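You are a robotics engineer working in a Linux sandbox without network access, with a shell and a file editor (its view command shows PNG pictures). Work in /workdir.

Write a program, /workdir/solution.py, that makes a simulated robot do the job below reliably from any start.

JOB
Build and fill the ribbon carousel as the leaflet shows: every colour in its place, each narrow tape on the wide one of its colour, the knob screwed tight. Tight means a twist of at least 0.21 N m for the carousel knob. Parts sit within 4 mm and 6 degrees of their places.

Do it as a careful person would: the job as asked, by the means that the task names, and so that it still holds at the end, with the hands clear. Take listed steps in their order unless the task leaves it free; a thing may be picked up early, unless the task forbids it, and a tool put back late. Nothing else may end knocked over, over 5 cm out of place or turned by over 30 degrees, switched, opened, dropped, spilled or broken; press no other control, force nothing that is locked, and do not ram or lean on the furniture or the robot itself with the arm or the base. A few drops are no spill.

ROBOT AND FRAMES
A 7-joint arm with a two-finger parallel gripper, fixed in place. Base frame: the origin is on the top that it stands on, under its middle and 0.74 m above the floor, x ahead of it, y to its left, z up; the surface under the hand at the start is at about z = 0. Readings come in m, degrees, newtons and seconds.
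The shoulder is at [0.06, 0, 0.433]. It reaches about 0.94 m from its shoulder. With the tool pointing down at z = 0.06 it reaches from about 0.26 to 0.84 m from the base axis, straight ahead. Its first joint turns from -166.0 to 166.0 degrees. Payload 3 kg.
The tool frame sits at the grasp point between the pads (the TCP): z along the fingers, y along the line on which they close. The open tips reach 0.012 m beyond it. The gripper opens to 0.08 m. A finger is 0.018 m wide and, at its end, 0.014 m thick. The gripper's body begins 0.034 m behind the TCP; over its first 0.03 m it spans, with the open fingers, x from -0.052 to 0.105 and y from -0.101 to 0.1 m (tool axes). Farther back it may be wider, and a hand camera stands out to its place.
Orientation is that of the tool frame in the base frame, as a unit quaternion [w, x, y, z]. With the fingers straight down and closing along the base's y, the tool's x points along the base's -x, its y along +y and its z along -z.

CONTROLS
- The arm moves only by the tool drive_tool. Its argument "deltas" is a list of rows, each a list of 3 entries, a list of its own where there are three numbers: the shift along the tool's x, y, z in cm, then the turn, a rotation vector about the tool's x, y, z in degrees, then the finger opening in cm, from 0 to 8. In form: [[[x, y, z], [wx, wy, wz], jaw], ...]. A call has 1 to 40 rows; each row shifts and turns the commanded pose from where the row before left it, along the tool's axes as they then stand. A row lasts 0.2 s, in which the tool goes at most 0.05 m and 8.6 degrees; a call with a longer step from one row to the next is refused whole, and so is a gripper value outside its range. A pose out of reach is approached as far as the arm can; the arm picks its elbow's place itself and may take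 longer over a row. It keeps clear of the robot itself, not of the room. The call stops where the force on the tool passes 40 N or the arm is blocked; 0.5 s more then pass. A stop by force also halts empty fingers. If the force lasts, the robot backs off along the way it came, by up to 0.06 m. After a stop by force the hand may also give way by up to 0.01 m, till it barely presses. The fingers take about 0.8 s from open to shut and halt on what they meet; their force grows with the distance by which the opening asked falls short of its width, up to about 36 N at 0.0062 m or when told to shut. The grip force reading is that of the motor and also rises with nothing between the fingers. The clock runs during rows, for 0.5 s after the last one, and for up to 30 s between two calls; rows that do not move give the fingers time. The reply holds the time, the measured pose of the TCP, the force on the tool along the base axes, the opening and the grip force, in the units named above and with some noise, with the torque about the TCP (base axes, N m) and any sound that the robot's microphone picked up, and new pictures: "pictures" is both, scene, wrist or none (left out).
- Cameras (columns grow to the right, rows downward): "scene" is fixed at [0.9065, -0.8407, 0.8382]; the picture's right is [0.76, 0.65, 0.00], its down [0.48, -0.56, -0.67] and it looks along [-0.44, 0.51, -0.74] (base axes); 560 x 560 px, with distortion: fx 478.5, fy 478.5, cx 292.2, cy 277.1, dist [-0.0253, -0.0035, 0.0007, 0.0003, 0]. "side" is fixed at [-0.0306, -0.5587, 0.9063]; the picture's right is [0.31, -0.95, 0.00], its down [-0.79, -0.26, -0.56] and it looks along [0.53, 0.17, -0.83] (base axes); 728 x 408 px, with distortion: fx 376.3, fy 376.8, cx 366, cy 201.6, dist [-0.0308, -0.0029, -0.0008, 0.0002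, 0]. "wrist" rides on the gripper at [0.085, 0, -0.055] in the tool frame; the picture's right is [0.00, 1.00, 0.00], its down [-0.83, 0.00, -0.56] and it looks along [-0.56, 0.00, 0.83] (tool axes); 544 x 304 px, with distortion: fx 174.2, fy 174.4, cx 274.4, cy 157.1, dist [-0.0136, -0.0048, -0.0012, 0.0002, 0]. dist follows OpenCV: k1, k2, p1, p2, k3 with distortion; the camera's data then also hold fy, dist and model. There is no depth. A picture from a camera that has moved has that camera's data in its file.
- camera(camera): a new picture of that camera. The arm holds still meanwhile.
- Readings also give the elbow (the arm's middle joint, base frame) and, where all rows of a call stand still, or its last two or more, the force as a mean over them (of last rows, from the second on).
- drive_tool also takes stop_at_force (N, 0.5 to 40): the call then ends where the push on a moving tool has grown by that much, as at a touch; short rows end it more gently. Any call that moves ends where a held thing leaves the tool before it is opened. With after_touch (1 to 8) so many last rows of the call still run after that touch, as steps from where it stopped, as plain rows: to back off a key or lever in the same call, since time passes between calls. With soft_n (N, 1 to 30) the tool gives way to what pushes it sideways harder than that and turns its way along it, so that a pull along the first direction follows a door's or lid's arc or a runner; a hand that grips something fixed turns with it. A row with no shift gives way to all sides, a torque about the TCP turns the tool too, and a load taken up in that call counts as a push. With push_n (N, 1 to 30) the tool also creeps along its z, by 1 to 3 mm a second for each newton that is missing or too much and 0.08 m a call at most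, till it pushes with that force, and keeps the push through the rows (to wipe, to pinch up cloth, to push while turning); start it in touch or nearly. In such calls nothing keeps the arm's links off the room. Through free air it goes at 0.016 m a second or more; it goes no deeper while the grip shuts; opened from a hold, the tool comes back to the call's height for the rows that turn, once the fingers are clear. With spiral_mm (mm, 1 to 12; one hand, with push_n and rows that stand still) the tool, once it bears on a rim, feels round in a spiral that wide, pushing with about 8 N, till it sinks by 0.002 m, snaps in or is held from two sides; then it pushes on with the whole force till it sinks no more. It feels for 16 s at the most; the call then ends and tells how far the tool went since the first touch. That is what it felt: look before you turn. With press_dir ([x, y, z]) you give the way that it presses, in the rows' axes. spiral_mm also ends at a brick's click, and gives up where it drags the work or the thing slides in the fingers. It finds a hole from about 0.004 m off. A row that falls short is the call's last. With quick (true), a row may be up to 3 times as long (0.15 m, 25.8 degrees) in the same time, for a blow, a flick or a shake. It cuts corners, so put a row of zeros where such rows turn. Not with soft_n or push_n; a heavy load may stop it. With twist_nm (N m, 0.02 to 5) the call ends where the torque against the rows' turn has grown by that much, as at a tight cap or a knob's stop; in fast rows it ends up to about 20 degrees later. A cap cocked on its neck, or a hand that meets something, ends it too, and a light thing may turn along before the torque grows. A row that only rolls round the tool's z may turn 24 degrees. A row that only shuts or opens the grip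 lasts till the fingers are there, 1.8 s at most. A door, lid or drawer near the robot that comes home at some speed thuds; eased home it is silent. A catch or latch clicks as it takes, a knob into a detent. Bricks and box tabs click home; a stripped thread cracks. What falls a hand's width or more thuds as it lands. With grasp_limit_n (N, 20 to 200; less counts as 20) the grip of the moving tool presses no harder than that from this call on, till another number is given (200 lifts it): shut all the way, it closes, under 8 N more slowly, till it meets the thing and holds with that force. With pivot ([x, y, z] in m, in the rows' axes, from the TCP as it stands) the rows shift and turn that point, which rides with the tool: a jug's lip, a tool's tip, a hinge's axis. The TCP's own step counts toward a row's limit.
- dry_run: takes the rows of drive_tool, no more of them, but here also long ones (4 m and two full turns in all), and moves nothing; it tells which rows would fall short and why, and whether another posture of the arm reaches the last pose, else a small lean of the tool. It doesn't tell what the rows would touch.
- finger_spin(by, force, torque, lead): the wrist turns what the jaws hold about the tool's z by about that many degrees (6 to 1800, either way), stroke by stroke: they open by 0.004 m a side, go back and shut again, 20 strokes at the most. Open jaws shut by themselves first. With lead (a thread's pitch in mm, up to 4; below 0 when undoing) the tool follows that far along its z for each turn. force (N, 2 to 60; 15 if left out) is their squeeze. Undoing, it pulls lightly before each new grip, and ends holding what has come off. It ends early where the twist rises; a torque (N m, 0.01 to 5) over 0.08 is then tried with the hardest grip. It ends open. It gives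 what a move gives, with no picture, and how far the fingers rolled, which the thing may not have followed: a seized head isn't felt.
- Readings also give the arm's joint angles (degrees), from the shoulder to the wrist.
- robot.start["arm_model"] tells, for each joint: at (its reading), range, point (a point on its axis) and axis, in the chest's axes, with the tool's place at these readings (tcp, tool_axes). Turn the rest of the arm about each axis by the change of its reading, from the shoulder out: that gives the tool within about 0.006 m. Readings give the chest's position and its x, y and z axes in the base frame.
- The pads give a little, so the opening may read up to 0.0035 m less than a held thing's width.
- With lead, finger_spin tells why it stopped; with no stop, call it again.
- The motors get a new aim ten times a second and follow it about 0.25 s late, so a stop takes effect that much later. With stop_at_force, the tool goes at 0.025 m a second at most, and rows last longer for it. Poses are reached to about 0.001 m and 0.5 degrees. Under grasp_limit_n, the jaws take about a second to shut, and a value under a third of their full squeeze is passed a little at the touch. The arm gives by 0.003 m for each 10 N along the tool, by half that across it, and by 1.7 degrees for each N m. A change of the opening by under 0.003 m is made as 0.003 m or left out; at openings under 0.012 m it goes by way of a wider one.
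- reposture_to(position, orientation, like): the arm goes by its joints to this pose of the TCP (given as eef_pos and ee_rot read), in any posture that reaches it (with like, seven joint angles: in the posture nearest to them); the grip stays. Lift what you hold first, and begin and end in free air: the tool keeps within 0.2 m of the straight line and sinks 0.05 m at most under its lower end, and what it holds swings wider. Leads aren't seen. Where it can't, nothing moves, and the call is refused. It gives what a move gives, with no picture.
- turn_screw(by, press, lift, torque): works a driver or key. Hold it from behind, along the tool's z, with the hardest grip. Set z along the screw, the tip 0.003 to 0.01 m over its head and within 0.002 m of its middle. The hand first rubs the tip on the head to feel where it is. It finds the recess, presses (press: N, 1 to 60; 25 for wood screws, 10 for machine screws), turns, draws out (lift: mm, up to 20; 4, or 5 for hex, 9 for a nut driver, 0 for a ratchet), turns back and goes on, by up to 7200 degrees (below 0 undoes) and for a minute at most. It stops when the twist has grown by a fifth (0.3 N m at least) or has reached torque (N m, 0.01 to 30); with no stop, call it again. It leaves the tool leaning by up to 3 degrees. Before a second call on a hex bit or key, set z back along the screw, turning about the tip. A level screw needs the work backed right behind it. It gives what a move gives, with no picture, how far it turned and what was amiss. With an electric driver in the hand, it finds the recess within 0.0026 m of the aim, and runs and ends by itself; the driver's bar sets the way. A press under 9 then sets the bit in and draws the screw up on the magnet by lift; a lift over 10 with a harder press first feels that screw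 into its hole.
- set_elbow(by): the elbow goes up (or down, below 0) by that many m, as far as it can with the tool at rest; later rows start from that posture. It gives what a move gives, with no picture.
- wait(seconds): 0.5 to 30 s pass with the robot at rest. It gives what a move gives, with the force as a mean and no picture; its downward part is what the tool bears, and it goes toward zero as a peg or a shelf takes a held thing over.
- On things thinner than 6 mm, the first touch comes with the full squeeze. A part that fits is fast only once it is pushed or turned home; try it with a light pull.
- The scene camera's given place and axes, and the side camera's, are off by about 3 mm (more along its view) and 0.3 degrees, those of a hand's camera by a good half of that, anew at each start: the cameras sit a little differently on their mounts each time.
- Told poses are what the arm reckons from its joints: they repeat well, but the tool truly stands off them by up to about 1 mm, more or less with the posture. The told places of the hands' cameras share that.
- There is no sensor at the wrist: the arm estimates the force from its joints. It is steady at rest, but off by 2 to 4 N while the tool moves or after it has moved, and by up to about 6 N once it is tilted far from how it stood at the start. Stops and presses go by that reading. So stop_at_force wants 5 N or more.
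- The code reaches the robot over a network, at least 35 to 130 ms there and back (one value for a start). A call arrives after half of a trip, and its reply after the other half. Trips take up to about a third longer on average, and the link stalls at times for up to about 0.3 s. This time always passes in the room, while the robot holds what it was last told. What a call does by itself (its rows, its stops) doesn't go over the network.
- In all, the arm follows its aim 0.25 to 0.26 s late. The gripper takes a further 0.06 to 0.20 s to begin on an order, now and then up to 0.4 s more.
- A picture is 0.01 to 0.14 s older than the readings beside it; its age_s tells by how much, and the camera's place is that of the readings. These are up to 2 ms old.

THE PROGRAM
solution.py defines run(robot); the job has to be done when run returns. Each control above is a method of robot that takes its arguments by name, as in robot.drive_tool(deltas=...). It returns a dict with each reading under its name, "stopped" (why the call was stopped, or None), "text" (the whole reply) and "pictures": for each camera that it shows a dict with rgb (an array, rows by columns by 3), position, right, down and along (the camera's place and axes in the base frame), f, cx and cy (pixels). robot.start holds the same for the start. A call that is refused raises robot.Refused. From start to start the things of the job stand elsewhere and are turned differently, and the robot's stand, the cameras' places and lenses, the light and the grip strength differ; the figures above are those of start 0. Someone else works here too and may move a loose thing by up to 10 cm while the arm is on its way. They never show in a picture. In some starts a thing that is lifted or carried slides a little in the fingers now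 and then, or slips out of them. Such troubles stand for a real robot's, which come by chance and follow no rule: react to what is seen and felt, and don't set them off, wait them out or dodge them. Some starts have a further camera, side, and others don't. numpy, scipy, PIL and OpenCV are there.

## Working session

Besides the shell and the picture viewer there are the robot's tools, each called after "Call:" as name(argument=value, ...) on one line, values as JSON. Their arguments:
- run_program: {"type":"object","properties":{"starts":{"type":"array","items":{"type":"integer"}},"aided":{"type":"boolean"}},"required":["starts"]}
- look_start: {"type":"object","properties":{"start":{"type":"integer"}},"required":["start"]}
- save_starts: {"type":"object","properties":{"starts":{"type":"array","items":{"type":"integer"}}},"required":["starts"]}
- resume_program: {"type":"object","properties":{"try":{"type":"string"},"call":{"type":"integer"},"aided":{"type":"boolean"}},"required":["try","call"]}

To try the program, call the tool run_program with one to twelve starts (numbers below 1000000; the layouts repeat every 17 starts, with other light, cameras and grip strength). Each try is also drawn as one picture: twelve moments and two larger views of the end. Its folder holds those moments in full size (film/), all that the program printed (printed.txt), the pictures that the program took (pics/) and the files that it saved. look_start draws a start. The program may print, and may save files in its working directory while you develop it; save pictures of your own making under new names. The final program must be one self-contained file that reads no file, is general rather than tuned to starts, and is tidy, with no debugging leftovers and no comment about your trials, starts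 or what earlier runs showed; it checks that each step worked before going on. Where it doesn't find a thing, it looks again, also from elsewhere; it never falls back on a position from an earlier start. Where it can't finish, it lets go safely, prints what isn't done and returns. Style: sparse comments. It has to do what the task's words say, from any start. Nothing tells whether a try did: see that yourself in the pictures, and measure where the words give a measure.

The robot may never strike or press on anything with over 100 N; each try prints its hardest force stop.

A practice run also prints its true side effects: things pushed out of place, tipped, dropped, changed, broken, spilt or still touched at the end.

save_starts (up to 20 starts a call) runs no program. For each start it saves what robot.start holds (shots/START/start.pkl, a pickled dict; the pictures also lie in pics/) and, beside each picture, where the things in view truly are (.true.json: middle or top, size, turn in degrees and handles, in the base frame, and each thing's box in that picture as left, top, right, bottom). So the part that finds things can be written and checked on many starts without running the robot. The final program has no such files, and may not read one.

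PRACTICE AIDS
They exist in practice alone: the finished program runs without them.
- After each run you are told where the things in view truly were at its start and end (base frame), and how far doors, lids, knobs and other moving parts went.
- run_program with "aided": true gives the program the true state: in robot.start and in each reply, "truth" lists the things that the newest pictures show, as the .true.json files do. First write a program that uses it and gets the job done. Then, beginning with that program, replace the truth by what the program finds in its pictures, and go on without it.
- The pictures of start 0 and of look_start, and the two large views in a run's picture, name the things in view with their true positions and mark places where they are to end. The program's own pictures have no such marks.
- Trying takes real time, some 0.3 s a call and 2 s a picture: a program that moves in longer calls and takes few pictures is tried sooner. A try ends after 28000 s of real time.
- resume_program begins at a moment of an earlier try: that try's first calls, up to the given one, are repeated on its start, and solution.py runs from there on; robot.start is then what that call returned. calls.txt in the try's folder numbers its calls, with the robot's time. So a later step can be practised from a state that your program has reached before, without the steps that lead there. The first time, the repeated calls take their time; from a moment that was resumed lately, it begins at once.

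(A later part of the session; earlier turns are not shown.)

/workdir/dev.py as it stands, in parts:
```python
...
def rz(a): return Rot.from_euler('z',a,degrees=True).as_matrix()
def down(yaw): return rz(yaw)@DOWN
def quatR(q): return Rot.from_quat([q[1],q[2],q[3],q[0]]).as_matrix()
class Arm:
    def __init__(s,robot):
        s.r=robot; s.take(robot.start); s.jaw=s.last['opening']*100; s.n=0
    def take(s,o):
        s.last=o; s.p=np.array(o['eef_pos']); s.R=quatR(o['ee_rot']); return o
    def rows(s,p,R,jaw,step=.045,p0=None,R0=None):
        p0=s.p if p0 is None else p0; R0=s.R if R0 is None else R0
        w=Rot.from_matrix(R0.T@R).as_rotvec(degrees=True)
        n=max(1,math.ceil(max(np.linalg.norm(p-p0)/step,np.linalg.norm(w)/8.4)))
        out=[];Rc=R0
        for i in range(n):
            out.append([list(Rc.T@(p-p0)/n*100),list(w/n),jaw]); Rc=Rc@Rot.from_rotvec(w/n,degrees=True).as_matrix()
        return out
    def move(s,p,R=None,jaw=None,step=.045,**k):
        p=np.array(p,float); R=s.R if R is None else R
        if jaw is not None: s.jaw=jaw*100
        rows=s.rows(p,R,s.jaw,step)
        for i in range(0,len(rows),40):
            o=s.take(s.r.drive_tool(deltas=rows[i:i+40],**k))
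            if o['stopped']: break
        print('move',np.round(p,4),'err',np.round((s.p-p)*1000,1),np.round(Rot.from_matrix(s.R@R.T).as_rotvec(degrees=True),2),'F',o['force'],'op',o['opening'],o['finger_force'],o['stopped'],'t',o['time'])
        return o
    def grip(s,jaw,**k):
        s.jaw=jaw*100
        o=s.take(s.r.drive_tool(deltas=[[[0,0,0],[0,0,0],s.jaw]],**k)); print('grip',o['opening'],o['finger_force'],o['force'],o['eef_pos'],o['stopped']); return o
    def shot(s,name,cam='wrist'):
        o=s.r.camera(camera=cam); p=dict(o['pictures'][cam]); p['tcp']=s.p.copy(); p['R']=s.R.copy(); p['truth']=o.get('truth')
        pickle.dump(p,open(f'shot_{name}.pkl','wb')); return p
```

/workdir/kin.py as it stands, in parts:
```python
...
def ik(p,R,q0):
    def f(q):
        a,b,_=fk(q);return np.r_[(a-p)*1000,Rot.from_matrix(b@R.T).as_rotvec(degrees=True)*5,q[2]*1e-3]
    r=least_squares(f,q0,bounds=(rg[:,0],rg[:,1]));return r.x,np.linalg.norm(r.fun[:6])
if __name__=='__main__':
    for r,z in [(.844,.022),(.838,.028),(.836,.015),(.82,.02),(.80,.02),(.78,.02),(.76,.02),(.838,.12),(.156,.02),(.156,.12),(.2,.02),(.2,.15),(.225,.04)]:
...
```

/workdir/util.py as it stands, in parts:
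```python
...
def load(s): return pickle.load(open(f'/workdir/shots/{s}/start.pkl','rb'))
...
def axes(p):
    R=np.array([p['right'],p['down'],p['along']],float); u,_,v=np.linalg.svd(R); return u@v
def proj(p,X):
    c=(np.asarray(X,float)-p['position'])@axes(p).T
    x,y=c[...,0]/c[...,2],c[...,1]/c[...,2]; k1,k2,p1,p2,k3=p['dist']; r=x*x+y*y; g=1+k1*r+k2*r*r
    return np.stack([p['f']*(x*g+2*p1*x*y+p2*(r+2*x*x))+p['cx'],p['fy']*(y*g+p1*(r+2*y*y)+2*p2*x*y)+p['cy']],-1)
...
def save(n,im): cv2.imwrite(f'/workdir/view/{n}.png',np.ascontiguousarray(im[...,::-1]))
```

Call:
run_program(starts=[15])

```text
start 15: the program ran to its end; ended at 90 s after 97 calls; force stops 0; side effects: none; picture: runs/004_start15/film.png
truly, at the start (base frame, m): spool dowel middle [0.58, -0.025, 0.038], turned 45.0 degrees; ribbon spool middle [0.374, 0.073, 0.022], turned 178.0 degrees; spool dowel middle [0.612, 0.007, 0.038], turned 45.0 degrees; ribbon spool middle [0.591, 0.286, 0.022], turned 48.0 degrees; spool dowel middle [0.644, 0.039, 0.038], turned 45.0 degrees; ribbon spool middle [0.629, 0.419, 0.019], turned 126.0 degrees; spool dowel middle [0.676, 0.07, 0.038], turned 45.0 degrees; ribbon spool middle [0.415, -0.233, 0.022], turned 59.0 degrees; carousel deck middle [0.299, -0.059, 0.035], turned 45.0 degrees; wide washi tape roll middle [0.783, 0.345, 0.022], turned -70.0 degrees; narrow washi tape roll middle [0.423, 0.001, 0.017], turned -154.0 degrees; wide washi tape roll middle [0.484, -0.176, 0.022], turned 17.0 degrees; narrow washi tape roll middle [0.731, 0.222, 0.017], turned 130.0 degrees; wide washi tape roll middle [0.807, 0.249, 0.022], turned 93.0 degrees; narrow washi tape roll middle [0.622, -0.048, 0.017], turned 122.0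 degrees; wide washi tape roll middle [0.563, -0.112, 0.022], turned -13.0 degrees
truly, at the end (base frame, m): spool dowel middle [0.58, -0.025, 0.038], turned 45.0 degrees; ribbon spool middle [0.374, 0.073, 0.022], turned 178.0 degrees; spool dowel middle [0.612, 0.007, 0.038], turned 45.0 degrees; ribbon spool middle [0.591, 0.286, 0.022], turned 48.0 degrees; spool dowel middle [0.644, 0.039, 0.038], turned 45.0 degrees; ribbon spool middle [0.629, 0.419, 0.019], turned 126.0 degrees; spool dowel middle [0.676, 0.07, 0.038], turned 45.0 degrees; ribbon spool middle [0.415, -0.233, 0.022], turned 59.0 degrees; carousel deck middle [0.299, -0.059, 0.035], turned 45.0 degrees; wide washi tape roll middle [0.783, 0.345, 0.022], turned -70.0 degrees; narrow washi tape roll middle [0.423, 0.001, 0.017], turned -154.0 degrees; wide washi tape roll middle [0.484, -0.176, 0.022], turned 17.0 degrees; narrow washi tape roll middle [0.731, 0.222, 0.017], turned 130.0 degrees; wide washi tape roll middle [0.807, 0.249, 0.022], turned 93.0 degrees; narrow washi tape roll middle [0.622, -0.048, 0.017], turned 122.0 degrees; wide washi tape roll middle [0.563, -0.112, 0.022], turned -13.0 degrees
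.63 -0.88 -0.33] F [-0.4, 1.9, 1.2] op 0.08 0.0 None t 68.5
move [ 0.415 -0.233  0.055] err [-1.  -0.8 -0.8] [ 0.26 -0.02  0.28] F [0.4, 3.2, 0.5] op 0.08 0.2 None t 69.5
move [ 0.415 -0.233  0.14 ] err [0.3 0.6 1.1] [-0.36  0.03 -0.39] F [-0.5, 2.1, 1.5] op 0.08 0.0 None t 72.3
move [ 0.415 -0.233  0.055] err [ 0.5  0.1 -0.1] [0.34 0.23 0.33] F [0.2, 2.2, 0.1] op 0.08 0.1 None t 73.3
move [ 0.415 -0.233  0.14 ] err [-0.9  0.9 -0.7] [-0.09 -0.21  0.11] F [-0.7, 0.6, -0.6] op 0.08 0.1 None t 74.3
move [0.612 0.007 0.14 ] err [-121.1 -144.3   -1.4] [-0.15 -0.06  0.08] F [-1.1, 0.5, 0.5] op 0.08 0.1 None t 75.4
move [0.612 0.007 0.09 ] err [ -92.1 -108.5   34.9] [-0.12 -1.19 -0.03] F [-0.7, 2.2, 0.8] op 0.08 0.1 None t 76.4
move [0.612 0.007 0.14 ] err [-83.7 -95.4 -14.8] [  0.88  -1.79 -78.96] F [0.2, 1.6, 1.5] op 0.08 0.1 None t 77.4
move [0.612 0.007 0.09 ] err [-72.2 -80.8  29.4] [  0.93  -2.24 -67.14] F [0.4, 0.3, -0.3] op 0.08 0.0 None t 78.3
move [0.612 0.007 0.14 ] err [-64.3 -69.2 -19.3] [   3.51   -1.45 -135.08] F [-1.3, 1.6, 0.4] op 0.08 0.1 None t 79.5
move [0.612 0.007 0.09 ] err [-54.7 -56.7  24.3] [   3.68   -1.67 -110.95] F [0.4, 1.9, 2.0] op 0.08 0.1 None t 80.9
move [0.612 0.007 0.14 ] err [-49.9 -48.6 -22.8] [-0.01 -0.47 -0.11] F [0.6, 0.9, 0.5] op 0.08 0.1 None t 81.7
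move [0.7956 0.1367 0.14  ] err [-226.7 -173.2  -23.4] [   4.42   -2.55 -107.15] F [-1.2, 1.6, 0.7] op 0.08 0.2 None t 82.5
move [0.7956 0.1367 0.09  ] err [-221.6 -167.6   25.2] [   4.87   -2.73 -104.16] F [0.6, 1.6, 1.4] op 0.08 0.1 None t 83.2
move [0.7956 0.1367 0.045 ] err [-214.6 -161.    67. ] [   4.86   -3.29 -100.09] F [-0.4, 1.7, 1.6] op 0.08 0.0 None t 84.0
move [0.7956 0.1367 0.14  ] err [-208.  -154.1  -27.9] [ 1.05 -5.53 -9.68] F [-0.7, 1.2, 1.3] op 0.08 0.1 None t 84.8
move [0.7956 0.1367 0.09  ] err [-200.8 -147.3   20.2] [ 1.14 -6.36 -9.28] F [-0.7, 0.8, 1.9] op 0.08 0.1 None t 85.6
move [0.7956 0.1367 0.045 ] err [-194.6 -141.3   61.6] [ 1.11 -6.87 -9.28] F [-0.8, 1.7, 2.9] op 0.08 0.1 None t 86.4
move [0.7956 0.1367 0.14  ] err [-190.4 -137.1  -33.6] [-4.53 -6.72 78.08] F [-1.3, 0.2, 1.1] op 0.08 0.1 None t 87.2
move [0.7956 0.1367 0.09  ] err [-186.2 -133.7   15.6] [-4.67 -6.76 76.16] F [1.8, 1.4, 0.9] op 0.08 0.0 None t 88.0
move [0.7956 0.1367 0.045 ] err [-183.1 -130.4   59.1] [-5.14 -6.93 74.25] F [1.4, 1.7, 0.7] op 0.08 0.1 None t 88.8
move [0.7956 0.1367 0.14  ] err [-177.1 -124.7  -35.9] [-0.11 -0.5  -0.01] F [2.0, 2.6, 1.7] op 0.08 0.2 None t 89.6
```

```bash
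cd /workdir; grep -n "move" runs/004_start15/printed.txt | cut -c1-110 | awk 'NR<=48' | sed 's/  */ /g' | cut -c1-90
```

```text
1:move [0.45 0.15 0.33] err [-0.2 -0.4 0.6] [0.33 0.16 0.17] F [-0.2, 1.1, 1.0] op 0.08 0.
2:move [0.515 0.136 0.17 ] err [ 1. -0.8 -0.7] [-0.45 0.06 -0.17] F [-0.7, 1.9, 2.2] op 0.
3:move [0.515 0.136 0.17 ] err [ 0.1 -0.4 0.7] [ 0.27 -0.21 -0.05] F [-0.6, 1.7, -0.5] op 
4:move [0.515 0.136 0.17 ] err [-0.4 0.5 -0.4] [ 0.11 0.04 -0.08] F [-0.7, 1.9, -0.2] op 0
5:move [0.515 0.136 0.17 ] err [-0.2 -0.9 1.2] [-0.13 -0.1 -0.29] F [-0.3, 1.2, 0.1] op 0.
6:move [0.515 0.136 0.17 ] err [ 0. 0.6 -0.2] [-0.16 -0.02 0.37] F [-0.8, 1.2, 2.3] op 0.0
7:move [0.515 0.136 0.2 ] err [0.1 0. 0.3] [ 0.07 0.09 -0.05] F [-0.8, 2.4, 0.3] op 0.08 0
8:move [0.4969 0.2036 0.13 ] err [-0.1 -0.3 -0.5] [-0.13 0.39 -0.14] F [1.2, 1.9, 0.9] op 
9:move [0.515 0.136 0.2 ] err [-0.2 -0.1 -0.1] [ 0.18 -0.14 0.21] F [-0.7, 1.6, 1.0] op 0.
10:move [0.515 0.136 0.2 ] err [ 0.2 -0.6 0.4] [ 0.19 -0.17 0.18] F [-0.6, 2.3, 0.0] op 0.
11:move [0.4655 0.0865 0.13 ] err [-0.5 0.5 0.1] [-0.27 -0.24 0.03] F [0.6, 1.7, 0.6] op 0
12:move [0.515 0.136 0.2 ] err [ 0.9 -0.4 -0.2] [-0.18 0.42 0.03] F [0.2, 2.5, -0.3] op 0.
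13:move [0.515 0.136 0.2 ] err [0.1 0. 0. ] [ 0.21 -0.09 -0.13] F [-1.2, 0.2, 2.0] op 0.08
14:move [0.5645 0.0865 0.13 ] err [-0.7 0.1 -0.5] [ 0.26 0.02 -0.13] F [-0.3, 0.7, 0.9] op
15:move [0.515 0.136 0.2 ] err [-0.8 0.1 0.4] [-0.18 -0.42 -0.18] F [0.4, 0.9, 0.7] op 0.0
16:move [0.515 0.136 0.2 ] err [ 1.3 -0.1 0.2] [0.23 0.34 0.03] F [0.4, 1.7, 0.4] op 0.08 
17:move [ 0.299 -0.059 0.14 ] err [ 0.7 -0.9 0.5] [-0.26 0.02 0.03] F [-1.9, 2.5, 0.2] op 
18:move [ 0.299 -0.059 0.085] err [0.7 0.3 0. ] [-0.21 -0.09 0.18] F [-0.8, 1.2, 1.7] op 0
19:move [ 0.299 -0.059 0.14 ] err [-0.6 -0.2 -0.2] [ 0.23 0.23 -0.11] F [0.6, 1.3, 0.7] op
20:move [ 0.299 -0.059 0.085] err [0.5 0.6 0.8] [ 0.11 -0.11 0.23] F [-1.4, 1.4, 0.9] op 0
21:move [ 0.299 -0.059 0.14 ] err [-0.7 -0.6 -0.9] [-0.16 -0. -0.16] F [-0.6, 1.8, 1.4] op
22:move [ 0.299 -0.059 0.085] err [ 0.1 -0.6 0.7] [ 0.16 0. -0. ] F [-1.2, 1.4, 0.1] op 0.
23:move [ 0.299 -0.059 0.14 ] err [0.2 0.8 0.1] [-0.32 -0. 0.08] F [0.3, 1.1, 1.1] op 0.08
24:move [ 0.459 -0.0865 0.14 ] err [ 0.5 0.4 -0.1] [ 0.25 0.06 -0.14] F [-2.0, 1.6, -0.3] 
25:move [ 0.459 -0.0865 0.09 ] err [-0.7 -0.6 -0.5] [ 0.22 -0.26 0.02] F [1.1, 1.6, 1.1] o
26:move [ 0.459 -0.0865 0.045 ] err [0.1 0. 0.9] [-0.22 0.26 0.02] F [-1.5, 2.6, 1.8] op 0
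27:move [ 0.459 -0.0865 0.14 ] err [ 0.1 0.7 -0.8] [-0.24 -0.27 0.33] F [0.0, 2.5, 0.1] op
28:move [ 0.459 -0.0865 0.09 ] err [-0.9 -0.4 -0.7] [ 0.45 0.19 -0.03] F [-1.2, 1.2, 1.0] 
29:move [ 0.459 -0.0865 0.045 ] err [ 0. -0.4 0.7] [-0.21 0.09 -0.54] F [-0.4, 0.9, 1.4] o
30:move [ 0.459 -0.0865 0.14 ] err [0.8 0.3 0.6] [-0.22 -0.13 0.21] F [-0.7, 0.3, 0.8] op 
31:move [ 0.459 -0.0865 0.09 ] err [-0.6 0.6 -0.9] [0.11 0.01 0.21] F [0.0, 2.7, -0.5] op 
32:move [ 0.459 -0.0865 0.045 ] err [ 0.3 -0.2 0.9] [0.11 0.01 0.1 ] F [0.4, 0.8, 0.7] op 
33:move [ 0.459 -0.0865 0.14 ] err [-0.4 -0.5 -0.4] [-0.23 -0.02 -0.34] F [-0.3, 1.6, 0.1]
34:move [0.423 0.001 0.14 ] err [-0.5 0.2 0.7] [0. 0. 0.1] F [-0.4, 1.8, -0.9] op 0.08 0.1
35:move [0.423 0.001 0.055] err [ 0.9 -0.2 0. ] [0.33 0.14 0.1 ] F [0.3, 0.9, 1.1] op 0.08
36:move [0.423 0.001 0.14 ] err [-1.1 1.1 -0.5] [-0.19 -0.17 -0.28] F [-0.3, 2.2, 0.6] op 
37:move [0.423 0.001 0.055] err [ 0.6 -0.1 0. ] [0. 0. 0.33] F [0.2, 1.3, 1.3] op 0.08 0.1
38:move [0.423 0.001 0.14 ] err [-0.1 -0.2 -0.4] [-0.26 -0.02 0. ] F [0.0, 1.2, 1.0] op 0.
39:move [ 0.484 -0.176 0.14 ] err [-4.9 8.5 -1.2] [ 0.27 -0.24 0.08] F [-1.4, 0.9, -0.2] o
40:move [ 0.484 -0.176 0.055] err [ 0.4 -0.2 0.3] [ 0. 0. -0.18] F [-1.5, 0.1, 0.1] op 0.0
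41:move [ 0.484 -0.176 0.14 ] err [ -1. 0.9 -14.1] [ -0.37 -0.9 -13.68] F [-0.1, 2.1, 0.0]
42:move [ 0.484 -0.176 0.055] err [0.3 0. 0. ] [ 0.06 0.15 -0.33] F [0.0, 2.1, 2.0] op 0.0
43:move [ 0.484 -0.176 0.14 ] err [ -1.6 1.3 -53.9] [-0.36 -0.64 0. ] F [0.6, 1.5, 1.1] op
44:move [ 0.415 -0.233 0.14 ] err [ 36.6 33.5 -31.1] [-0.63 -0.88 -0.33] F [-0.4, 1.9, 1.2
45:move [ 0.415 -0.233 0.055] err [-1. -0.8 -0.8] [ 0.26 -0.02 0.28] F [0.4, 3.2, 0.5] op 
46:move [ 0.415 -0.233 0.14 ] err [0.3 0.6 1.1] [-0.36 0.03 -0.39] F [-0.5, 2.1, 1.5] op 0
47:move [ 0.415 -0.233 0.055] err [ 0.5 0.1 -0.1] [0.34 0.23 0.33] F [0.2, 2.2, 0.1] op 0.
48:move [ 0.415 -0.233 0.14 ] err [-0.9 0.9 -0.7] [-0.09 -0.21 0.11] F [-0.7, 0.6, -0.6] o
```

View /workdir/runs/004_start15/film.png

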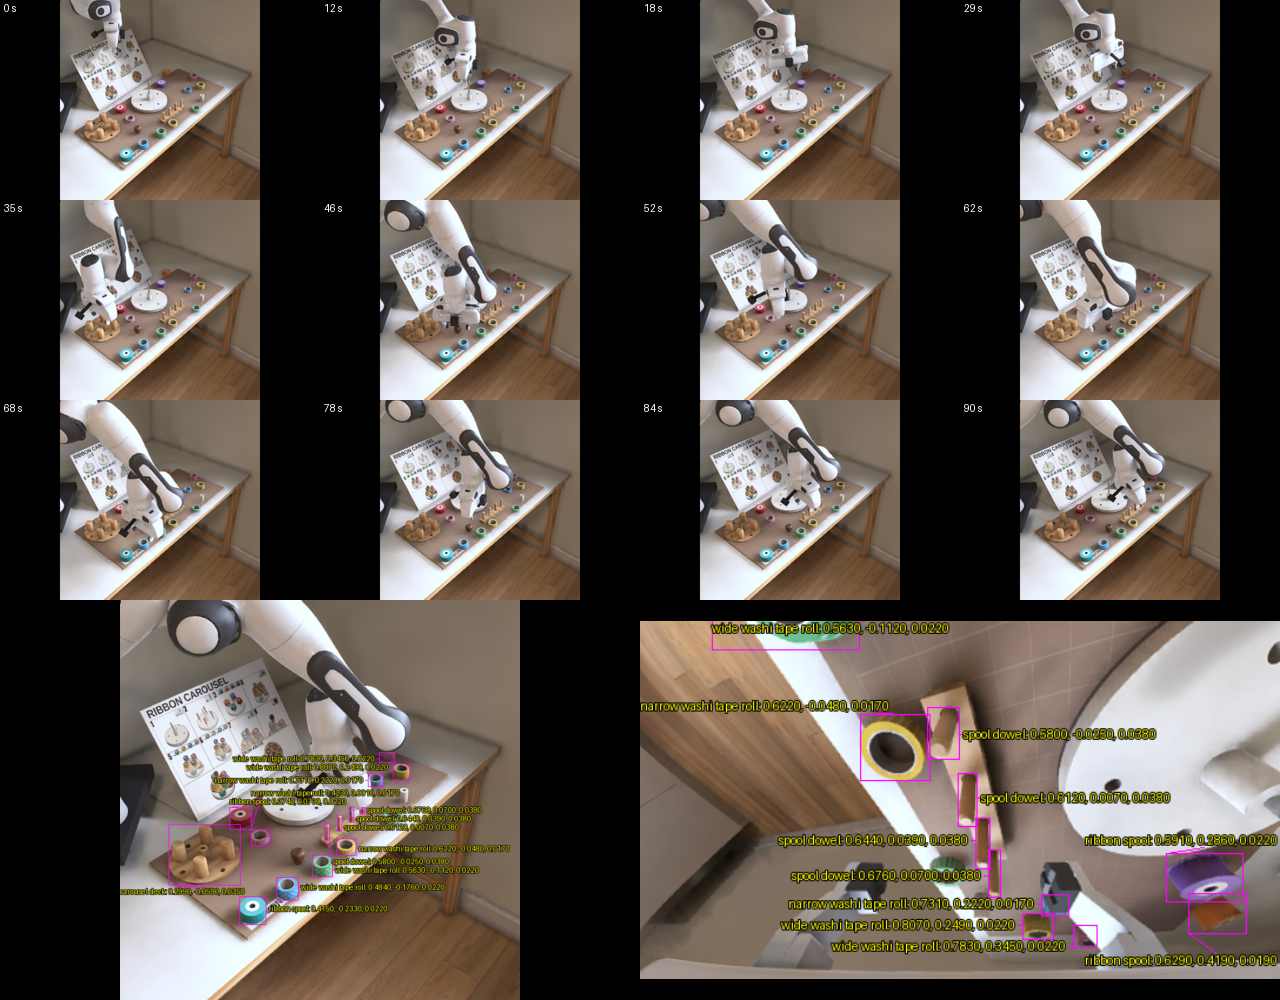

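```bash
cd /workdir; python3 - <<'E'
s=open('dev.py').read()
s=s.replace("""'F',o['force'],'op',o['opening'],o['finger_force'],o['stopped'],'t',o['time'])""","""'F',o['force'],'q',np.round(o['joint angles']).astype(int),o['stopped'],extra(o))""")
s=s.replace("class Arm:","""KNOWN=('time','eef_pos','ee_rot','force','ft_torque','opening','finger_force','joint angles','elbow','chest','joints allow')
def extra(o): return [l for l in o['text'].split('\\n') if not l.startswith(KNOWN)]
def quat(R): return [float(v) for v in np.roll(Rot.from_matrix(R).as_quat(),1)]
class Arm:""")
s+='''
    def repo(s,p,R,like):
        try: o=s.take(s.r.reposture_to(position=[float(v) for v in p],orientation=quat(R),like=[float(v) for v in like]))
        except s.r.Refused as e: print('refused',e); return
        print('repo',np.round(p,3),np.round((s.p-p)*1000,1),np.round(like).astype(int),'->',np.round(o['joint angles']).astype(int),o['time'],extra(o))
'''
open('dev.py','w').write(s)
E
cat > solution.py <<'E'
import sys; sys.path.insert(0,'/workdir')
from dev import *
from kin import ik
def run(robot):
    a=Arm(robot)
    def like(p,y):
        az=np.degrees(np.arctan2(p[1],p[0]-.06))
        return ik(np.array(p),down(y),np.array([az,20,0,130,0,30,np.clip(az-y,-200,110)]))[0]
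    a.move([.45,.15,.33],down(15))
    a.move([.45,.05,.2],down(15))
    for y in (45,0,-90):
        a.move([.299,-.059,.14],down(y)); a.move([.299,-.059,.085],down(y))
    a.move([.299,-.059,.14])
    a.move([.459,-.0865,.14],down(-45))
    a.move([.484,-.176,.14],down(-45))
    a.move([.484,-.176,.14],down(45))
    p=[.484,-.176,.2]
    a.move(p)
    a.repo(p,down(0),like(p,0))
    def visit(name,p,zs,yaws,back=0.0):
        p=np.r_[p,0]
        for y in yaws:
            a.move(p+[0,0,.14],down(y))
            for z in zs:
                a.move(p+[0,0,z]+rz(y)@[-back,0,0],down(y)); a.shot(f'{name}_{y}_{int(z*1000)}')
        a.move(p+[0,0,.14])
    visit('dowel',[.612,.007],[.09],[-45,45,135])
    visit('sleeve',[.7956,.1367],[.09,.045],[135,45,-45])
    a.move([.7,.1,.14],down(0))
    for i in range(6):
        a.move(a.p+[.0005,0,0],down(0))
    for i in range(4):
        a.move([.71,.1,.14],down(0))
    for i in range(3):
        o=a.take(robot.drive_tool(deltas=[[[0,0,0],[0,0,0],8]])); print(o['eef_pos'],o['ee_rot'])
    for i in range(6):
        o=a.take(robot.drive_tool(deltas=[[[.03,0,0],[0,0,0],8]])); print(o['eef_pos'],o['ee_rot'])
    for i in range(3):
        o=a.take(robot.wait(seconds=1)); print(o['eef_pos'],o['ee_rot'],o['force'])
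    print(robot.dry_run(deltas=[[[-30,0,0],[0,0,0],8]]))
E
```

```text
(no output)
```

Call:
run_program(starts=[15])

```text
start 15: the program ran to its end; ended at 70 s after 64 calls; force stops 0; side effects: none; picture: runs/005_start15/film.png
truly, at the start (base frame, m): spool dowel middle [0.58, -0.025, 0.038], turned 45.0 degrees; ribbon spool middle [0.374, 0.073, 0.022], turned 178.0 degrees; spool dowel middle [0.612, 0.007, 0.038], turned 45.0 degrees; ribbon spool middle [0.591, 0.286, 0.022], turned 48.0 degrees; spool dowel middle [0.644, 0.039, 0.038], turned 45.0 degrees; ribbon spool middle [0.629, 0.419, 0.019], turned 126.0 degrees; spool dowel middle [0.676, 0.07, 0.038], turned 45.0 degrees; ribbon spool middle [0.415, -0.233, 0.022], turned 59.0 degrees; carousel deck middle [0.299, -0.059, 0.035], turned 45.0 degrees; wide washi tape roll middle [0.783, 0.345, 0.022], turned -70.0 degrees; narrow washi tape roll middle [0.423, 0.001, 0.017], turned -154.0 degrees; wide washi tape roll middle [0.484, -0.176, 0.022], turned 17.0 degrees; narrow washi tape roll middle [0.731, 0.222, 0.017], turned 130.0 degrees; wide washi tape roll middle [0.807, 0.249, 0.022], turned 93.0 degrees; narrow washi tape roll middle [0.622, -0.048, 0.017], turned 122.0 degrees; wide washi tape roll middle [0.563, -0.112, 0.022], turned -13.0 degrees
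truly, at the end (base frame, m): spool dowel middle [0.58, -0.025, 0.038], turned 45.0 degrees; ribbon spool middle [0.374, 0.073, 0.022], turned 178.0 degrees; spool dowel middle [0.612, 0.007, 0.038], turned 45.0 degrees; ribbon spool middle [0.591, 0.286, 0.022], turned 48.0 degrees; spool dowel middle [0.644, 0.039, 0.038], turned 45.0 degrees; ribbon spool middle [0.629, 0.419, 0.019], turned 126.0 degrees; spool dowel middle [0.676, 0.07, 0.038], turned 45.0 degrees; ribbon spool middle [0.415, -0.233, 0.022], turned 59.0 degrees; carousel deck middle [0.299, -0.059, 0.035], turned 45.0 degrees; wide washi tape roll middle [0.783, 0.345, 0.022], turned -70.0 degrees; narrow washi tape roll middle [0.423, 0.001, 0.017], turned -154.0 degrees; wide washi tape roll middle [0.484, -0.176, 0.022], turned 17.0 degrees; narrow washi tape roll middle [0.731, 0.222, 0.017], turned 130.0 degrees; wide washi tape roll middle [0.807, 0.249, 0.022], turned 93.0 degrees; narrow washi tape roll middle [0.622, -0.048, 0.017], turned 122.0 degrees; wide washi tape roll middle [0.563, -0.112, 0.022], turned -13.0 degrees
67 0.14  ] err [ 0.5 -0.5  0.7] [-0.04 -0.11 -0.  ] F [0.7, 1.5, 0.7] q [10 58  1 72 -1 50 56] None []
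move [0.7  0.1  0.14] err [0.1 0.6 0. ] [-0.23  0.11 -0.11] F [-0.7, 2.0, 1.2] q [  1  42   9 103 -10  36  16] None []
move [0.7006 0.1006 0.14  ] err [-0.6  0.2 -0.1] [ 0.46  0.11 -0.23] F [-0.6, 1.1, 1.2] q [  0  42   9 103 -10  36  15] None []
move [0.7005 0.1008 0.1399] err [ 0.6 -0.3 -0.2] [-0.23  0.11 -0.23] F [-0.1, 1.0, 0.2] q [  1  42   9 103 -10  36  16] None []
move [0.7016 0.1005 0.1397] err [-0.5  0.1  0. ] [-0.11  0.11  0.23] F [-0.1, 1.2, 0.6] q [  1  42   9 103 -10  36  15] None []
move [0.7016 0.1006 0.1397] err [0.3 0.1 0.6] [ 0.34 -0.46  0.34] F [-0.9, 2.4, 0.0] q [  0  42   9 103 -10  35  15] None []
move [0.7024 0.1007 0.1403] err [ 0.4  0.2 -0.8] [-0.23  0.23 -0.23] F [-2.0, 2.8, 0.9] q [  1  43   9 102 -10  36  16] None []
move [0.7033 0.1009 0.1395] err [-0.3  0.   0.4] [-0.11  0.23 -0.23] F [-1.9, 2.8, 0.9] q [  1  43   9 102 -10  36  16] None []
move [0.71 0.1  0.14] err [ 0.1 -0.4 -0.2] [-0.23 -0.23  0.34] F [-1.1, 1.6, 1.0] q [  1  43   8 101 -10  36  15] None []
move [0.71 0.1  0.14] err [ 0.   0.6 -0.2] [ 0.46  0.23 -0.23] F [-1.5, 1.8, 0.6] q [  0  44   9 100 -10  37  15] None []
move [0.71 0.1  0.14] err [-0.1 -0.5  1.1] [-0.23 -0.34  0.34] F [-0.9, 1.7, 0.4] q [  1  43   9 101 -10  36  15] None []
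move [0.71 0.1  0.14] err [ 0.1  0.6 -0.3] [-0.11  0.23 -0.23] F [-0.6, 1.4, 0.9] q [  1  44   9 100 -10  37  15] None []
[0.7102, 0.1005, 0.1399] [-0.002, 0.002, 1.0, -0.001]
[0.7102, 0.1005, 0.1399] [-0.002, 0.002, 1.0, -0.001]
[0.7102, 0.1005, 0.1399] [-0.002, 0.002, 1.0, -0.001]
[0.7102, 0.1005, 0.1399] [-0.002, 0.002, 1.0, -0.001]
[0.7102, 0.1005, 0.1399] [-0.002, 0.002, 1.0, -0.001]
[0.7091, 0.1007, 0.1397] [-0.002, 0.002, 1.0, -0.001]
[0.7091, 0.1007, 0.1397] [-0.002, 0.002, 1.0, -0.001]
[0.7091, 0.1007, 0.1397] [-0.002, 0.002, 1.0, -0.001]
[0.7083, 0.1006, 0.1397] [-0.002, 0.002, 1.0, -0.001]
[0.7083, 0.1006, 0.1398] [-0.002, 0.002, 1.0, -0.001] [-0.7, 1.7, 0.4]
[0.7083, 0.1006, 0.1398] [-0.002, 0.002, 1.0, -0.001] [-0.8, 1.6, 0.3]
[0.7083, 0.1006, 0.1398] [-0.002, 0.002, 1.0, -0.001] [-0.7, 1.7, 0.3]
{'stopped': None, 'text': 'would fall short: row 1 (row 1: the arm is stretched; short by 0.153 m and 0.0 degrees; no clear posture reaches the last pose from here)', 'would fall short': 'row 1 (row 1: the arm is stretched; short by 0.153 m and 0.0 degrees; no clear posture reaches the last pose from here)', 'pictures': {}}
```

```bash
cd /workdir; sed 's/  */ /g' runs/005_start15/printed.txt | cut -c1-330
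```

```text
move [0.45 0.15 0.33] err [ 0.7 -0.3 0.4] [-0.1 -0.13 0.06] F [0.1, 1.0, 1.0] q [ 31 -14 -10 150 -4 43 9] None []
move [0.45 0.05 0.2 ] err [-1.4 0.3 -0.5] [0.1 0.13 0.06] F [-0.3, 0.0, 1.5] q [ 25 4 -17 158 4 19 -10] None []
move [ 0.299 -0.059 0.14 ] err [0. 0.2 0.6] [ 0.04 -0.11 0.13] F [0.5, 2.0, 0.4] q [ 7 9 0 170 81 0 -119] None []
move [ 0.299 -0.059 0.085] err [-0.1 -0.1 -0.1] [-0.09 0.21 -0.33] F [-0.9, 2.0, 1.0] q [ 14 27 -9 156 122 5 -161] None []
move [ 0.299 -0.059 0.14 ] err [0. 0.3 0.3] [ 0.11 -0.34 0.11] F [-0.3, 1.4, 0.6] q [ -37 18 39 160 116 -12 -116] None []
move [ 0.299 -0.059 0.085] err [ 0.1 0.2 -0.7] [0.23 0.34 0.11] F [0.4, 2.1, 1.1] q [ 7 27 -4 155 126 2 -122] None []
move [ 0.299 -0.059 0.14 ] err [-0.3 0.1 0.9] [-0.16 -0.16 -0.32] F [-1.7, 1.9, -0.2] q [-22 18 16 152 154 -11 -71] None []
move [ 0.299 -0.059 0.085] err [0.3 0.1 0. ] [-0.08 -0.08 0.16] F [-0.3, 0.8, 0.9] q [ -4 28 2 151 144 -2 -57] None []
move [ 0.299 -0.059 0.14 ] err [-0.2 -0.9 0.4] [-0.41 -0.08 0.16] F [-1.0, 2.0, 1.1] q [-24 18 22 154 142 -11 -56] None []
move [ 0.459 -0.0865 0.14 ] err [-0.1 -0.7 -1.1] [ 0.24 0.27 -0.18] F [-2.1, -0.4, 2.2] q [ -40 39 37 122 136 -33 -106] None []
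move [ 0.484 -0.176 0.14 ] err [-0.8 1.2 -2.2] [ 0.04 -0.51 -0.03] F [-1.5, 0.7, 0.5] q [ -32 40 14 108 164 -33 -143] None []
move [ 0.484 -0.176 0.14 ] err [-1. 1. -2.] [ 0.47 -0.48 -78.83] F [-0.2, 2.0, 1.8] q [ -32 40 14 108 164 -33 -154] None ['out of reach, approached as far as the arm can: row 2 (row 2: joint 5, 6 at its end (1 is at the shoulder); short by 0.003 m and 6.0 degrees)']
move [ 0.484 -0.176 0.2 ] err [ -2.4 1.3 -52.2] [-0.53 -0.56 -0. ] F [-0.5, 1.8, 1.2] q [ -32 39 14 109 164 -33 -154] None ['out of reach, approached as far as the arm can: row 1 (row 1: joint 5, 6 at its end (1 is at the shoulder); short by 0.022 m and 1.0 degrees)']
repo [ 0.484 -0.176 0.2 ] [-0.2 0. 0.1] [-23 11 0 145 0 23 -23] -> [-21 11 -2 145 1 23 -23] 23.3 []
move [0.612 0.007 0.14 ] err [0.7 0.4 0.2] [-0.06 0.15 -0.28] F [0.4, 0.3, 0.8] q [ 7 31 -5 125 6 24 42] None []
move [0.612 0.007 0.09 ] err [-0.1 0.4 -0.5] [ 0.11 -0.04 0.08] F [-1.2, 0.0, 2.1] q [ 6 38 -4 123 8 19 40] None []
move [0.612 0.007 0.14 ] err [-1. -0.6 0.7] [-0.08 -0.41 0.18] F [-0.9, 1.0, 1.4] q [-15 31 14 125 -18 25 -32] None []
move [0.612 0.007 0.09 ] err [ 0.3 0.4 -0.3] [-0.04 0.11 0.03] F [0.4, 1.5, 0.4] q [-13 39 11 122 -20 21 -30] None []
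move [0.612 0.007 0.14 ] err [0.1 0.4 0.6] [-0.15 -0.06 -0.03] F [-0.8, 2.1, 0.7] q [ -33 36 31 123 -38 30 -108] None []
move [0.612 0.007 0.09 ] err [ 0.1 -0.6 -0.8] [ 0.45 0.19 -0.13] F [-1.0, 1.6, 0.9] q [ -30 43 26 120 -42 26 -106] None []
move [0.612 0.007 0.14 ] err [0.1 1.1 0.2] [-0.04 -0.11 -0. ] F [-0.5, 0.9, 0.6] q [ -34 36 32 123 -38 30 -109] None []
move [0.7956 0.1367 0.14 ] err [-0.1 -0.8 -0.5] [0.03 0.36 0.23] F [1.3, 1.4, 0.5] q [ -10 64 30 70 -33 56 -110] None []
move [0.7956 0.1367 0.09 ] err [-0.2 0.2 0. ] [-0.09 -0.21 -0.28] F [0.7, 1.8, 2.2] q [ -8 69 28 67 -34 52 -109] None []
move [0.7956 0.1367 0.045 ] err [ 0.6 -0.2 -0.1] [-0.11 0.04 0.23] F [-1.2, 1.2, 2.2] q [ -6 75 27 61 -34 51 -111] None []
move [0.7956 0.1367 0.14 ] err [-0.5 0.6 -1.1] [ 0.11 0.04 -0.23] F [-0.5, 0.3, 0.3] q [ -1 60 16 71 -18 52 -26] None []
move [0.7956 0.1367 0.09 ] err [ 0.4 -0.5 1.2] [0. 0. 0.03] F [0.6, 0.1, 1.7] q [ 0 66 15 67 -18 49 -26] None []
move [0.7956 0.1367 0.045 ] err [-0.8 -0.3 -0.3] [0.11 0.04 0.03] F [-0.3, 0.5, 0.9] q [ 1 72 14 62 -19 48 -27] None []
move [0.7956 0.1367 0.14 ] err [0. 0.6 0.3] [-0.19 -0.17 -0.03] F [-0.3, 3.2, 1.6] q [11 58 -1 72 0 50 56] None []
move [0.7956 0.1367 0.09 ] err [ 0.9 0.3 -0.3] [-0.21 0.09 0.23] F [-0.9, 1.4, 2.1] q [11 65 -1 67 0 48 55] None []
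move [0.7956 0.1367 0.045 ] err [-1.1 0.1 -0.4] [ 0.21 -0.09 0.23] F [-0.3, 1.8, 0.3] q [11 71 0 63 1 46 55] None []
move [0.7956 0.1367 0.14 ] err [ 0.5 -0.5 0.7] [-0.04 -0.11 -0. ] F [0.7, 1.5, 0.7] q [10 58 1 72 -1 50 56] None []
move [0.7 0.1 0.14] err [0.1 0.6 0. ] [-0.23 0.11 -0.11] F [-0.7, 2.0, 1.2] q [ 1 42 9 103 -10 36 16] None []
move [0.7006 0.1006 0.14 ] err [-0.6 0.2 -0.1] [ 0.46 0.11 -0.23] F [-0.6, 1.1, 1.2] q [ 0 42 9 103 -10 36 15] None []
move [0.7005 0.1008 0.1399] err [ 0.6 -0.3 -0.2] [-0.23 0.11 -0.23] F [-0.1, 1.0, 0.2] q [ 1 42 9 103 -10 36 16] None []
move [0.7016 0.1005 0.1397] err [-0.5 0.1 0. ] [-0.11 0.11 0.23] F [-0.1, 1.2, 0.6] q [ 1 42 9 103 -10 36 15] None []
move [0.7016 0.1006 0.1397] err [0.3 0.1 0.6] [ 0.34 -0.46 0.34] F [-0.9, 2.4, 0.0] q [ 0 42 9 103 -10 35 15] None []
move [0.7024 0.1007 0.1403] err [ 0.4 0.2 -0.8] [-0.23 0.23 -0.23] F [-2.0, 2.8, 0.9] q [ 1 43 9 102 -10 36 16] None []
move [0.7033 0.1009 0.1395] err [-0.3 0. 0.4] [-0.11 0.23 -0.23] F [-1.9, 2.8, 0.9] q [ 1 43 9 102 -10 36 16] None []
move [0.71 0.1 0.14] err [ 0.1 -0.4 -0.2] [-0.23 -0.23 0.34] F [-1.1, 1.6, 1.0] q [ 1 43 8 101 -10 36 15] None []
move [0.71 0.1 0.14] err [ 0. 0.6 -0.2] [ 0.46 0.23 -0.23] F [-1.5, 1.8, 0.6] q [ 0 44 9 100 -10 37 15] None []
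move [0.71 0.1 0.14] err [-0.1 -0.5 1.1] [-0.23 -0.34 0.34] F [-0.9, 1.7, 0.4] q [ 1 43 9 101 -10 36 15] None []
move [0.71 0.1 0.14] err [ 0.1 0.6 -0.3] [-0.11 0.23 -0.23] F [-0.6, 1.4, 0.9] q [ 1 44 9 100 -10 37 15] None []
[0.7102, 0.1005, 0.1399] [-0.002, 0.002, 1.0, -0.001]
[0.7102, 0.1005, 0.1399] [-0.002, 0.002, 1.0, -0.001]
[0.7102, 0.1005, 0.1399] [-0.002, 0.002, 1.0, -0.001]
[0.7102, 0.1005, 0.1399] [-0.002, 0.002, 1.0, -0.001]
[0.7102, 0.1005, 0.1399] [-0.002, 0.002, 1.0, -0.001]
[0.7091, 0.1007, 0.1397] [-0.002, 0.002, 1.0, -0.001]
[0.7091, 0.1007, 0.1397] [-0.002, 0.002, 1.0, -0.001]
[0.7091, 0.1007, 0.1397] [-0.002, 0.002, 1.0, -0.001]
[0.7083, 0.1006, 0.1397] [-0.002, 0.002, 1.0, -0.001]
[0.7083, 0.1006, 0.1398] [-0.002, 0.002, 1.0, -0.001] [-0.7, 1.7, 0.4]
[0.7083, 0.1006, 0.1398] [-0.002, 0.002, 1.0, -0.001] [-0.8, 1.6, 0.3]
[0.7083, 0.1006, 0.1398] [-0.002, 0.002, 1.0, -0.001] [-0.7, 1.7, 0.3]
{'stopped': None, 'text': 'would fall short: row 1 (row 1: the arm is stretched; short by 0.153 m and 0.0 degrees; no clear posture reaches the last pose from here)', 'would fall short': 'row 1 (row 1: the arm is stretched; short by 0.153 m and 0.0 degrees; no clear posture reaches the last pose from here)', 'pictures': {}}
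```

```bash
cd /workdir
python3 -c "
from util import *
def L(n):
    import os
    f=f'runs/005_start15/shot_{n}.pkl'
    return pickle.load(open(f if os.path.exists(f) else f.replace('005','004'),'rb'))
def up(n,cy=185,h=60,f=4): return cv2.resize(L(n)['rgb'][cy-h:cy+h,274-h:274+h],(420,420),interpolation=cv2.INTER_CUBIC)
save('b',np.vstack([np.hstack([up('knob_-45_45',195,50),up('knob_10_90',170,40),up('sleeve_45_45',195,50),up('dowel_45_90',180,45)]),np.hstack([up('narrow_10_55',180),up('wide_-45_55',185),up('spool_45_55',185),up('basel45',150,110)])]))
"
```

```text
(no output)
```

View /workdir/view/b.png

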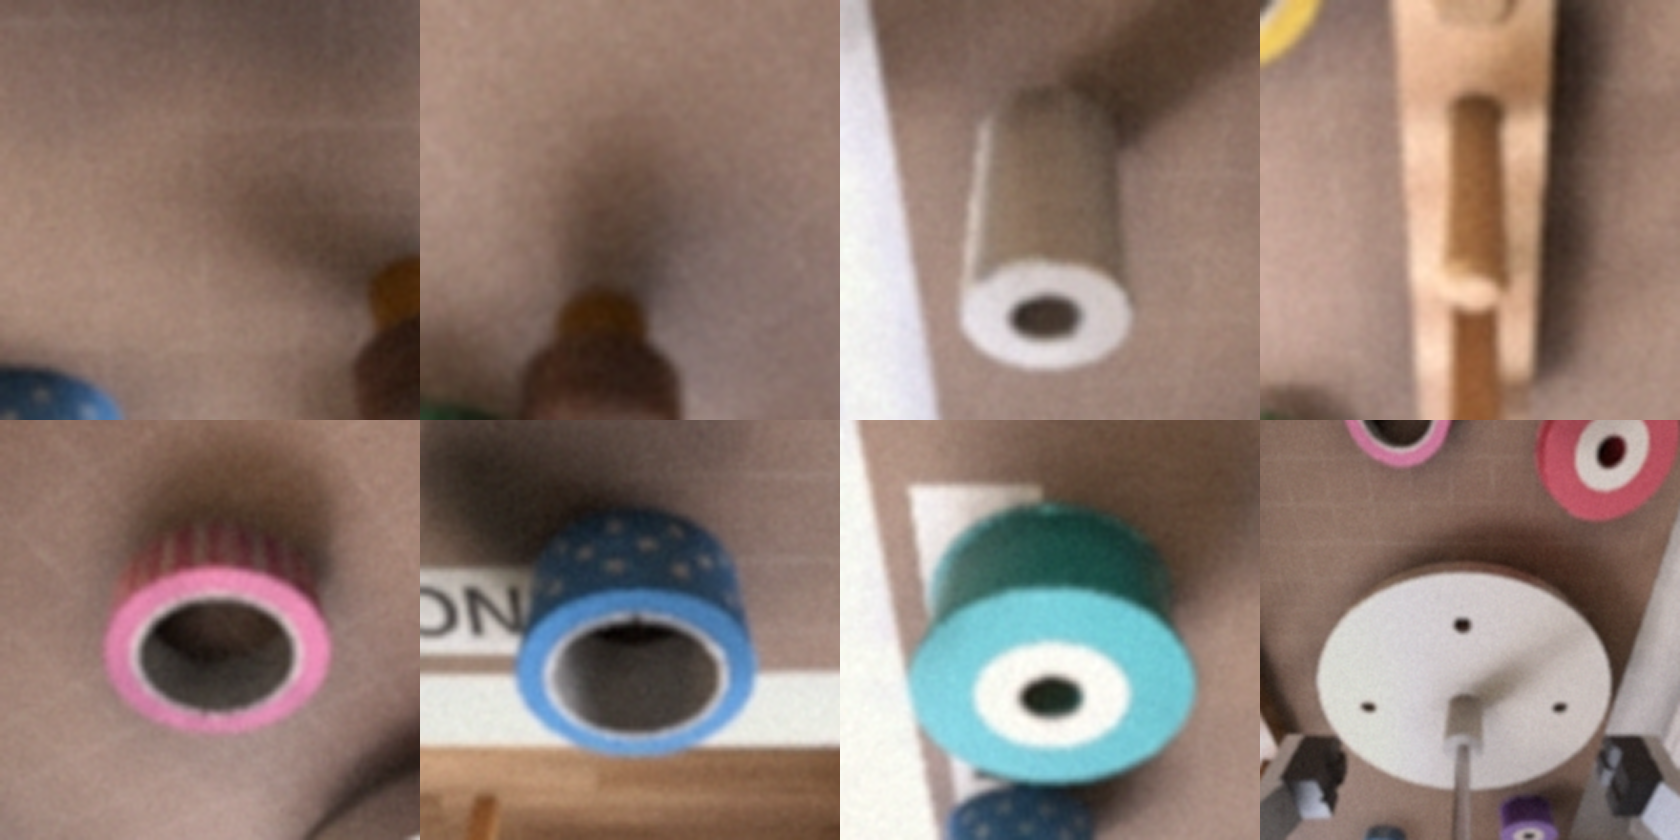

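```bash
cd /workdir; cat > meas.py <<'E'
from util import *
from scipy.optimize import least_squares
from scipy.spatial.transform import Rotation as Rot
import os
def L(n,run='004_start15'): return pickle.load(open(f'runs/{run}/shot_{n}.pkl','rb'))
def corrected(p,h):
    q=dict(p);A=axes(p);q['position']=p['position']+h[:3]@A
    A=Rot.from_rotvec(h[3:]).as_matrix()@A;q['right'],q['down'],q['along']=A;return q
def feat(p):
    if 'feat' not in p:
        a=cv2.GaussianBlur(p['rgb'].astype(np.float32),(0,0),.7)
        p['feat']=a@np.array([[1/3,1/3,1/3],[1,-1,0],[.5,.5,-1]],np.float32).T
    return p['feat']
def search(p,uv,n,reach):
    s=np.arange(-reach-1,reach+1.01,.5);P=(uv[:,None]+s[None,:,None]*n[:,None]).astype(np.float32)
    F=cv2.remap(feat(p),P[...,0],P[...,1],cv2.INTER_LINEAR)
    g=np.linalg.norm(F[:,2:]-F[:,:-2],axis=2);s=s[1:-1]
    pk=(g[:,1:-1]>=g[:,2:])&(g[:,1:-1]>=g[:,:-2])
    i=(g[:,1:-1]*pk*np.exp(-.5*(s[1:-1]/reach)**2)).argmax(1)+1;k=np.arange(len(i))
    a,b,c=g[k,i-1],g[k,i],g[k,i+1];off=s[i]+.25*(a-c)/np.minimum(a-2*b+c,-1e-6)
    return off,np.minimum(b/15,1)*pk[k,i-1]
def ring(c,r,z,p,side='all',n=48):
    a0=np.arctan2(p['position'][1]-c[1],p['position'][0]-c[0])
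    a=a0+{'all':np.linspace(0,2*np.pi,n,endpoint=False),'near':np.linspace(-1,1,n//2),'far':np.linspace(2,4.28,n//2)}[side]
    return np.c_[c[0]+r*np.cos(a),c[1]+r*np.sin(a),z+0*a],np.c_[-np.sin(a),np.cos(a),0*a]
def limb(c,r,z0,z1,p):
    d=p['position'][:2]-c;a0=np.arctan2(d[1],d[0]);b=np.arccos(r/np.linalg.norm(d));a=np.repeat([a0-b,a0+b],10);z=np.tile(np.linspace(z0,z1,10),2)
    return np.c_[c[0]+r*np.cos(a),c[1]+r*np.sin(a),z],np.tile([0,0,1.],(20,1))
def solve(P,fixed,views,model,reaches=(8,5,4,3,2,2,1.5),show=None):
    keys=[k for k in P if k not in fixed]
    def unpack(x): return {**P,**dict(zip(keys,x))}
    def H(Q): return np.array([Q[f'h{i}'] for i in range(6)])*[1e-3,1e-3,1e-3,.01745,.01745,.01745]
    def pts(Q,name,p):
        q=corrected(p,H(Q));E=model(Q,name,q);X=np.vstack([e[0] for e in E]);T=np.vstack([e[1] for e in E]);return q,X,T
    x=np.array([P[k] for k in keys],float)
    for reach in reaches:
        obs=[]
        for name,p in views.items():
            q,X,T=pts(unpack(x),name,p);uv=proj(q,X);t=proj(q,X+T*1e-4)-uv;n=np.c_[-t[:,1],t[:,0]]/np.linalg.norm(t,axis=1)[:,None]
            off,w=search(p,uv,n,reach);w=w*((uv[:,1]>3)&(uv[:,1]<285)&(uv[:,0]>3)&(uv[:,0]<540));obs.append((uv+off[:,None]*n,n,w))
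        def f(x): return np.concatenate([((proj(*pts(unpack(x),nm,p)[:2])-e)*n).sum(1)*w for (nm,p),(e,n,w) in zip(views.items(),obs)])
        r=least_squares(f,x,loss='cauchy',f_scale=reach/5,max_nfev=8);x=r.x
    Q=unpack(x);print('mad',np.median(abs(r.fun[r.fun!=0])).round(3),{k:round(float(Q[k]),2) for k in keys})
    if show:
        ims=[]
        for name,p in list(views.items())[:6]:
            q,X,T=pts(Q,name,p);uv=proj(q,X);c=(uv.min(0)+uv.max(0))/2;h=np.ptp(uv,axis=0).max()*.6;k=200/h
            im=cv2.warpAffine(p['rgb'],np.array([[k,0,200-k*c[0]],[0,k,200-k*c[1]]]),(400,400),flags=cv2.INTER_CUBIC)
            for u in (uv-c)*k+200: cv2.circle(im,(int(round(u[0])),int(round(u[1]))),1,(0,255,0),-1)
            ims.append(im)
        show.extend(ims[:show[0]])
    return Q
def sheet(show,w=4):
    ims=show[1:];ims+=[ims[0]*0]*(-len(ims)%w);save('b',np.vstack([np.hstack(ims[i:i+w]) for i in range(0,len(ims),w)]))
if __name__=='__main__':
    V={n:L(n) for n in ['base165','base105','base45','base-15','base-75','basel-75','basel45','basel135']}
    P=dict(x=515,y=136,a=45,R=90,z=27,rh=5.3,d=62.5,**{f'h{i}':0 for i in range(6)})
    def base(Q,name,p):
        c=np.array([Q['x'],Q['y']])/1000;E=[ring(c,Q['R']/1e3,Q['z']/1e3,p,n=96)]
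        for k in range(4):
            a=np.radians(Q['a']+90*k);E.append(ring(c+Q['d']/1e3*np.array([np.cos(a),np.sin(a)]),Q['rh']/1e3,Q['z']/1e3,p,n=16))
        return E
    show=[4]
    P=solve(P,['R','z','rh','d','h3','h4','h5'],V,base,reaches=(10,8,6))
    P=solve(P,['z'],V,base,show=show)
    H={f'h{i}':P[f'h{i}'] for i in range(6)};show[0]=2
    def tape(Q,name,p):
        c=np.array([Q['x'],Q['y']])/1000;return [ring(c,Q['R']/1e3,Q['z']/1e3,p),ring(c,Q['r']/1e3,Q['z']/1e3,p),ring(c,Q['R']/1e3,Q['z0']/1e3,p,'near')]
    solve(dict(x=423,y=1,R=22,r=15,z=24,z0=9,**H),H,{n:L(n) for n in ['narrow_10_55','narrow_-45_55']},tape,reaches=(3,2,2,2,1.5),show=show)
    def spool(Q,name,p): return tape(Q,name,p)+[ring(np.array([Q['x'],Q['y']])/1000,Q['rl']/1e3,Q['z']/1e3,p)]
    solve(dict(x=415,y=-233,R=26,r=6,rl=14,z=35,z0=9,**H),H,{n:L(n) for n in ['spool_45_55','spool_-45_55']},spool,reaches=(4,3,2,2,1.5),show=show)
    sheet(show);pickle.dump(P,open('view/P.pkl','wb'))
E
python3 meas.py
```

```text
mad 0.622 {'x': 518.59, 'y': 132.75, 'a': 45.06, 'h0': 0.44, 'h1': -1.69, 'h2': 7.52}
mad 0.163 {'x': 518.66, 'y': 132.68, 'a': 45.1, 'R': 92.5, 'rh': 4.26, 'd': 62.1, 'h0': 0.16, 'h1': -1.89, 'h2': 2.78, 'h3': 0.1, 'h4': -0.05, 'h5': -0.15}
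mad 0.25 {'x': 423.08, 'y': 2.14, 'R': 21.79, 'r': 14.84, 'z': 21.19, 'z0': 6.8}
mad 0.145 {'x': 415.71, 'y': -232.06, 'R': 25.83, 'r': 5.48, 'rl': 14.18, 'z': 31.74, 'z0': 6.12}
```

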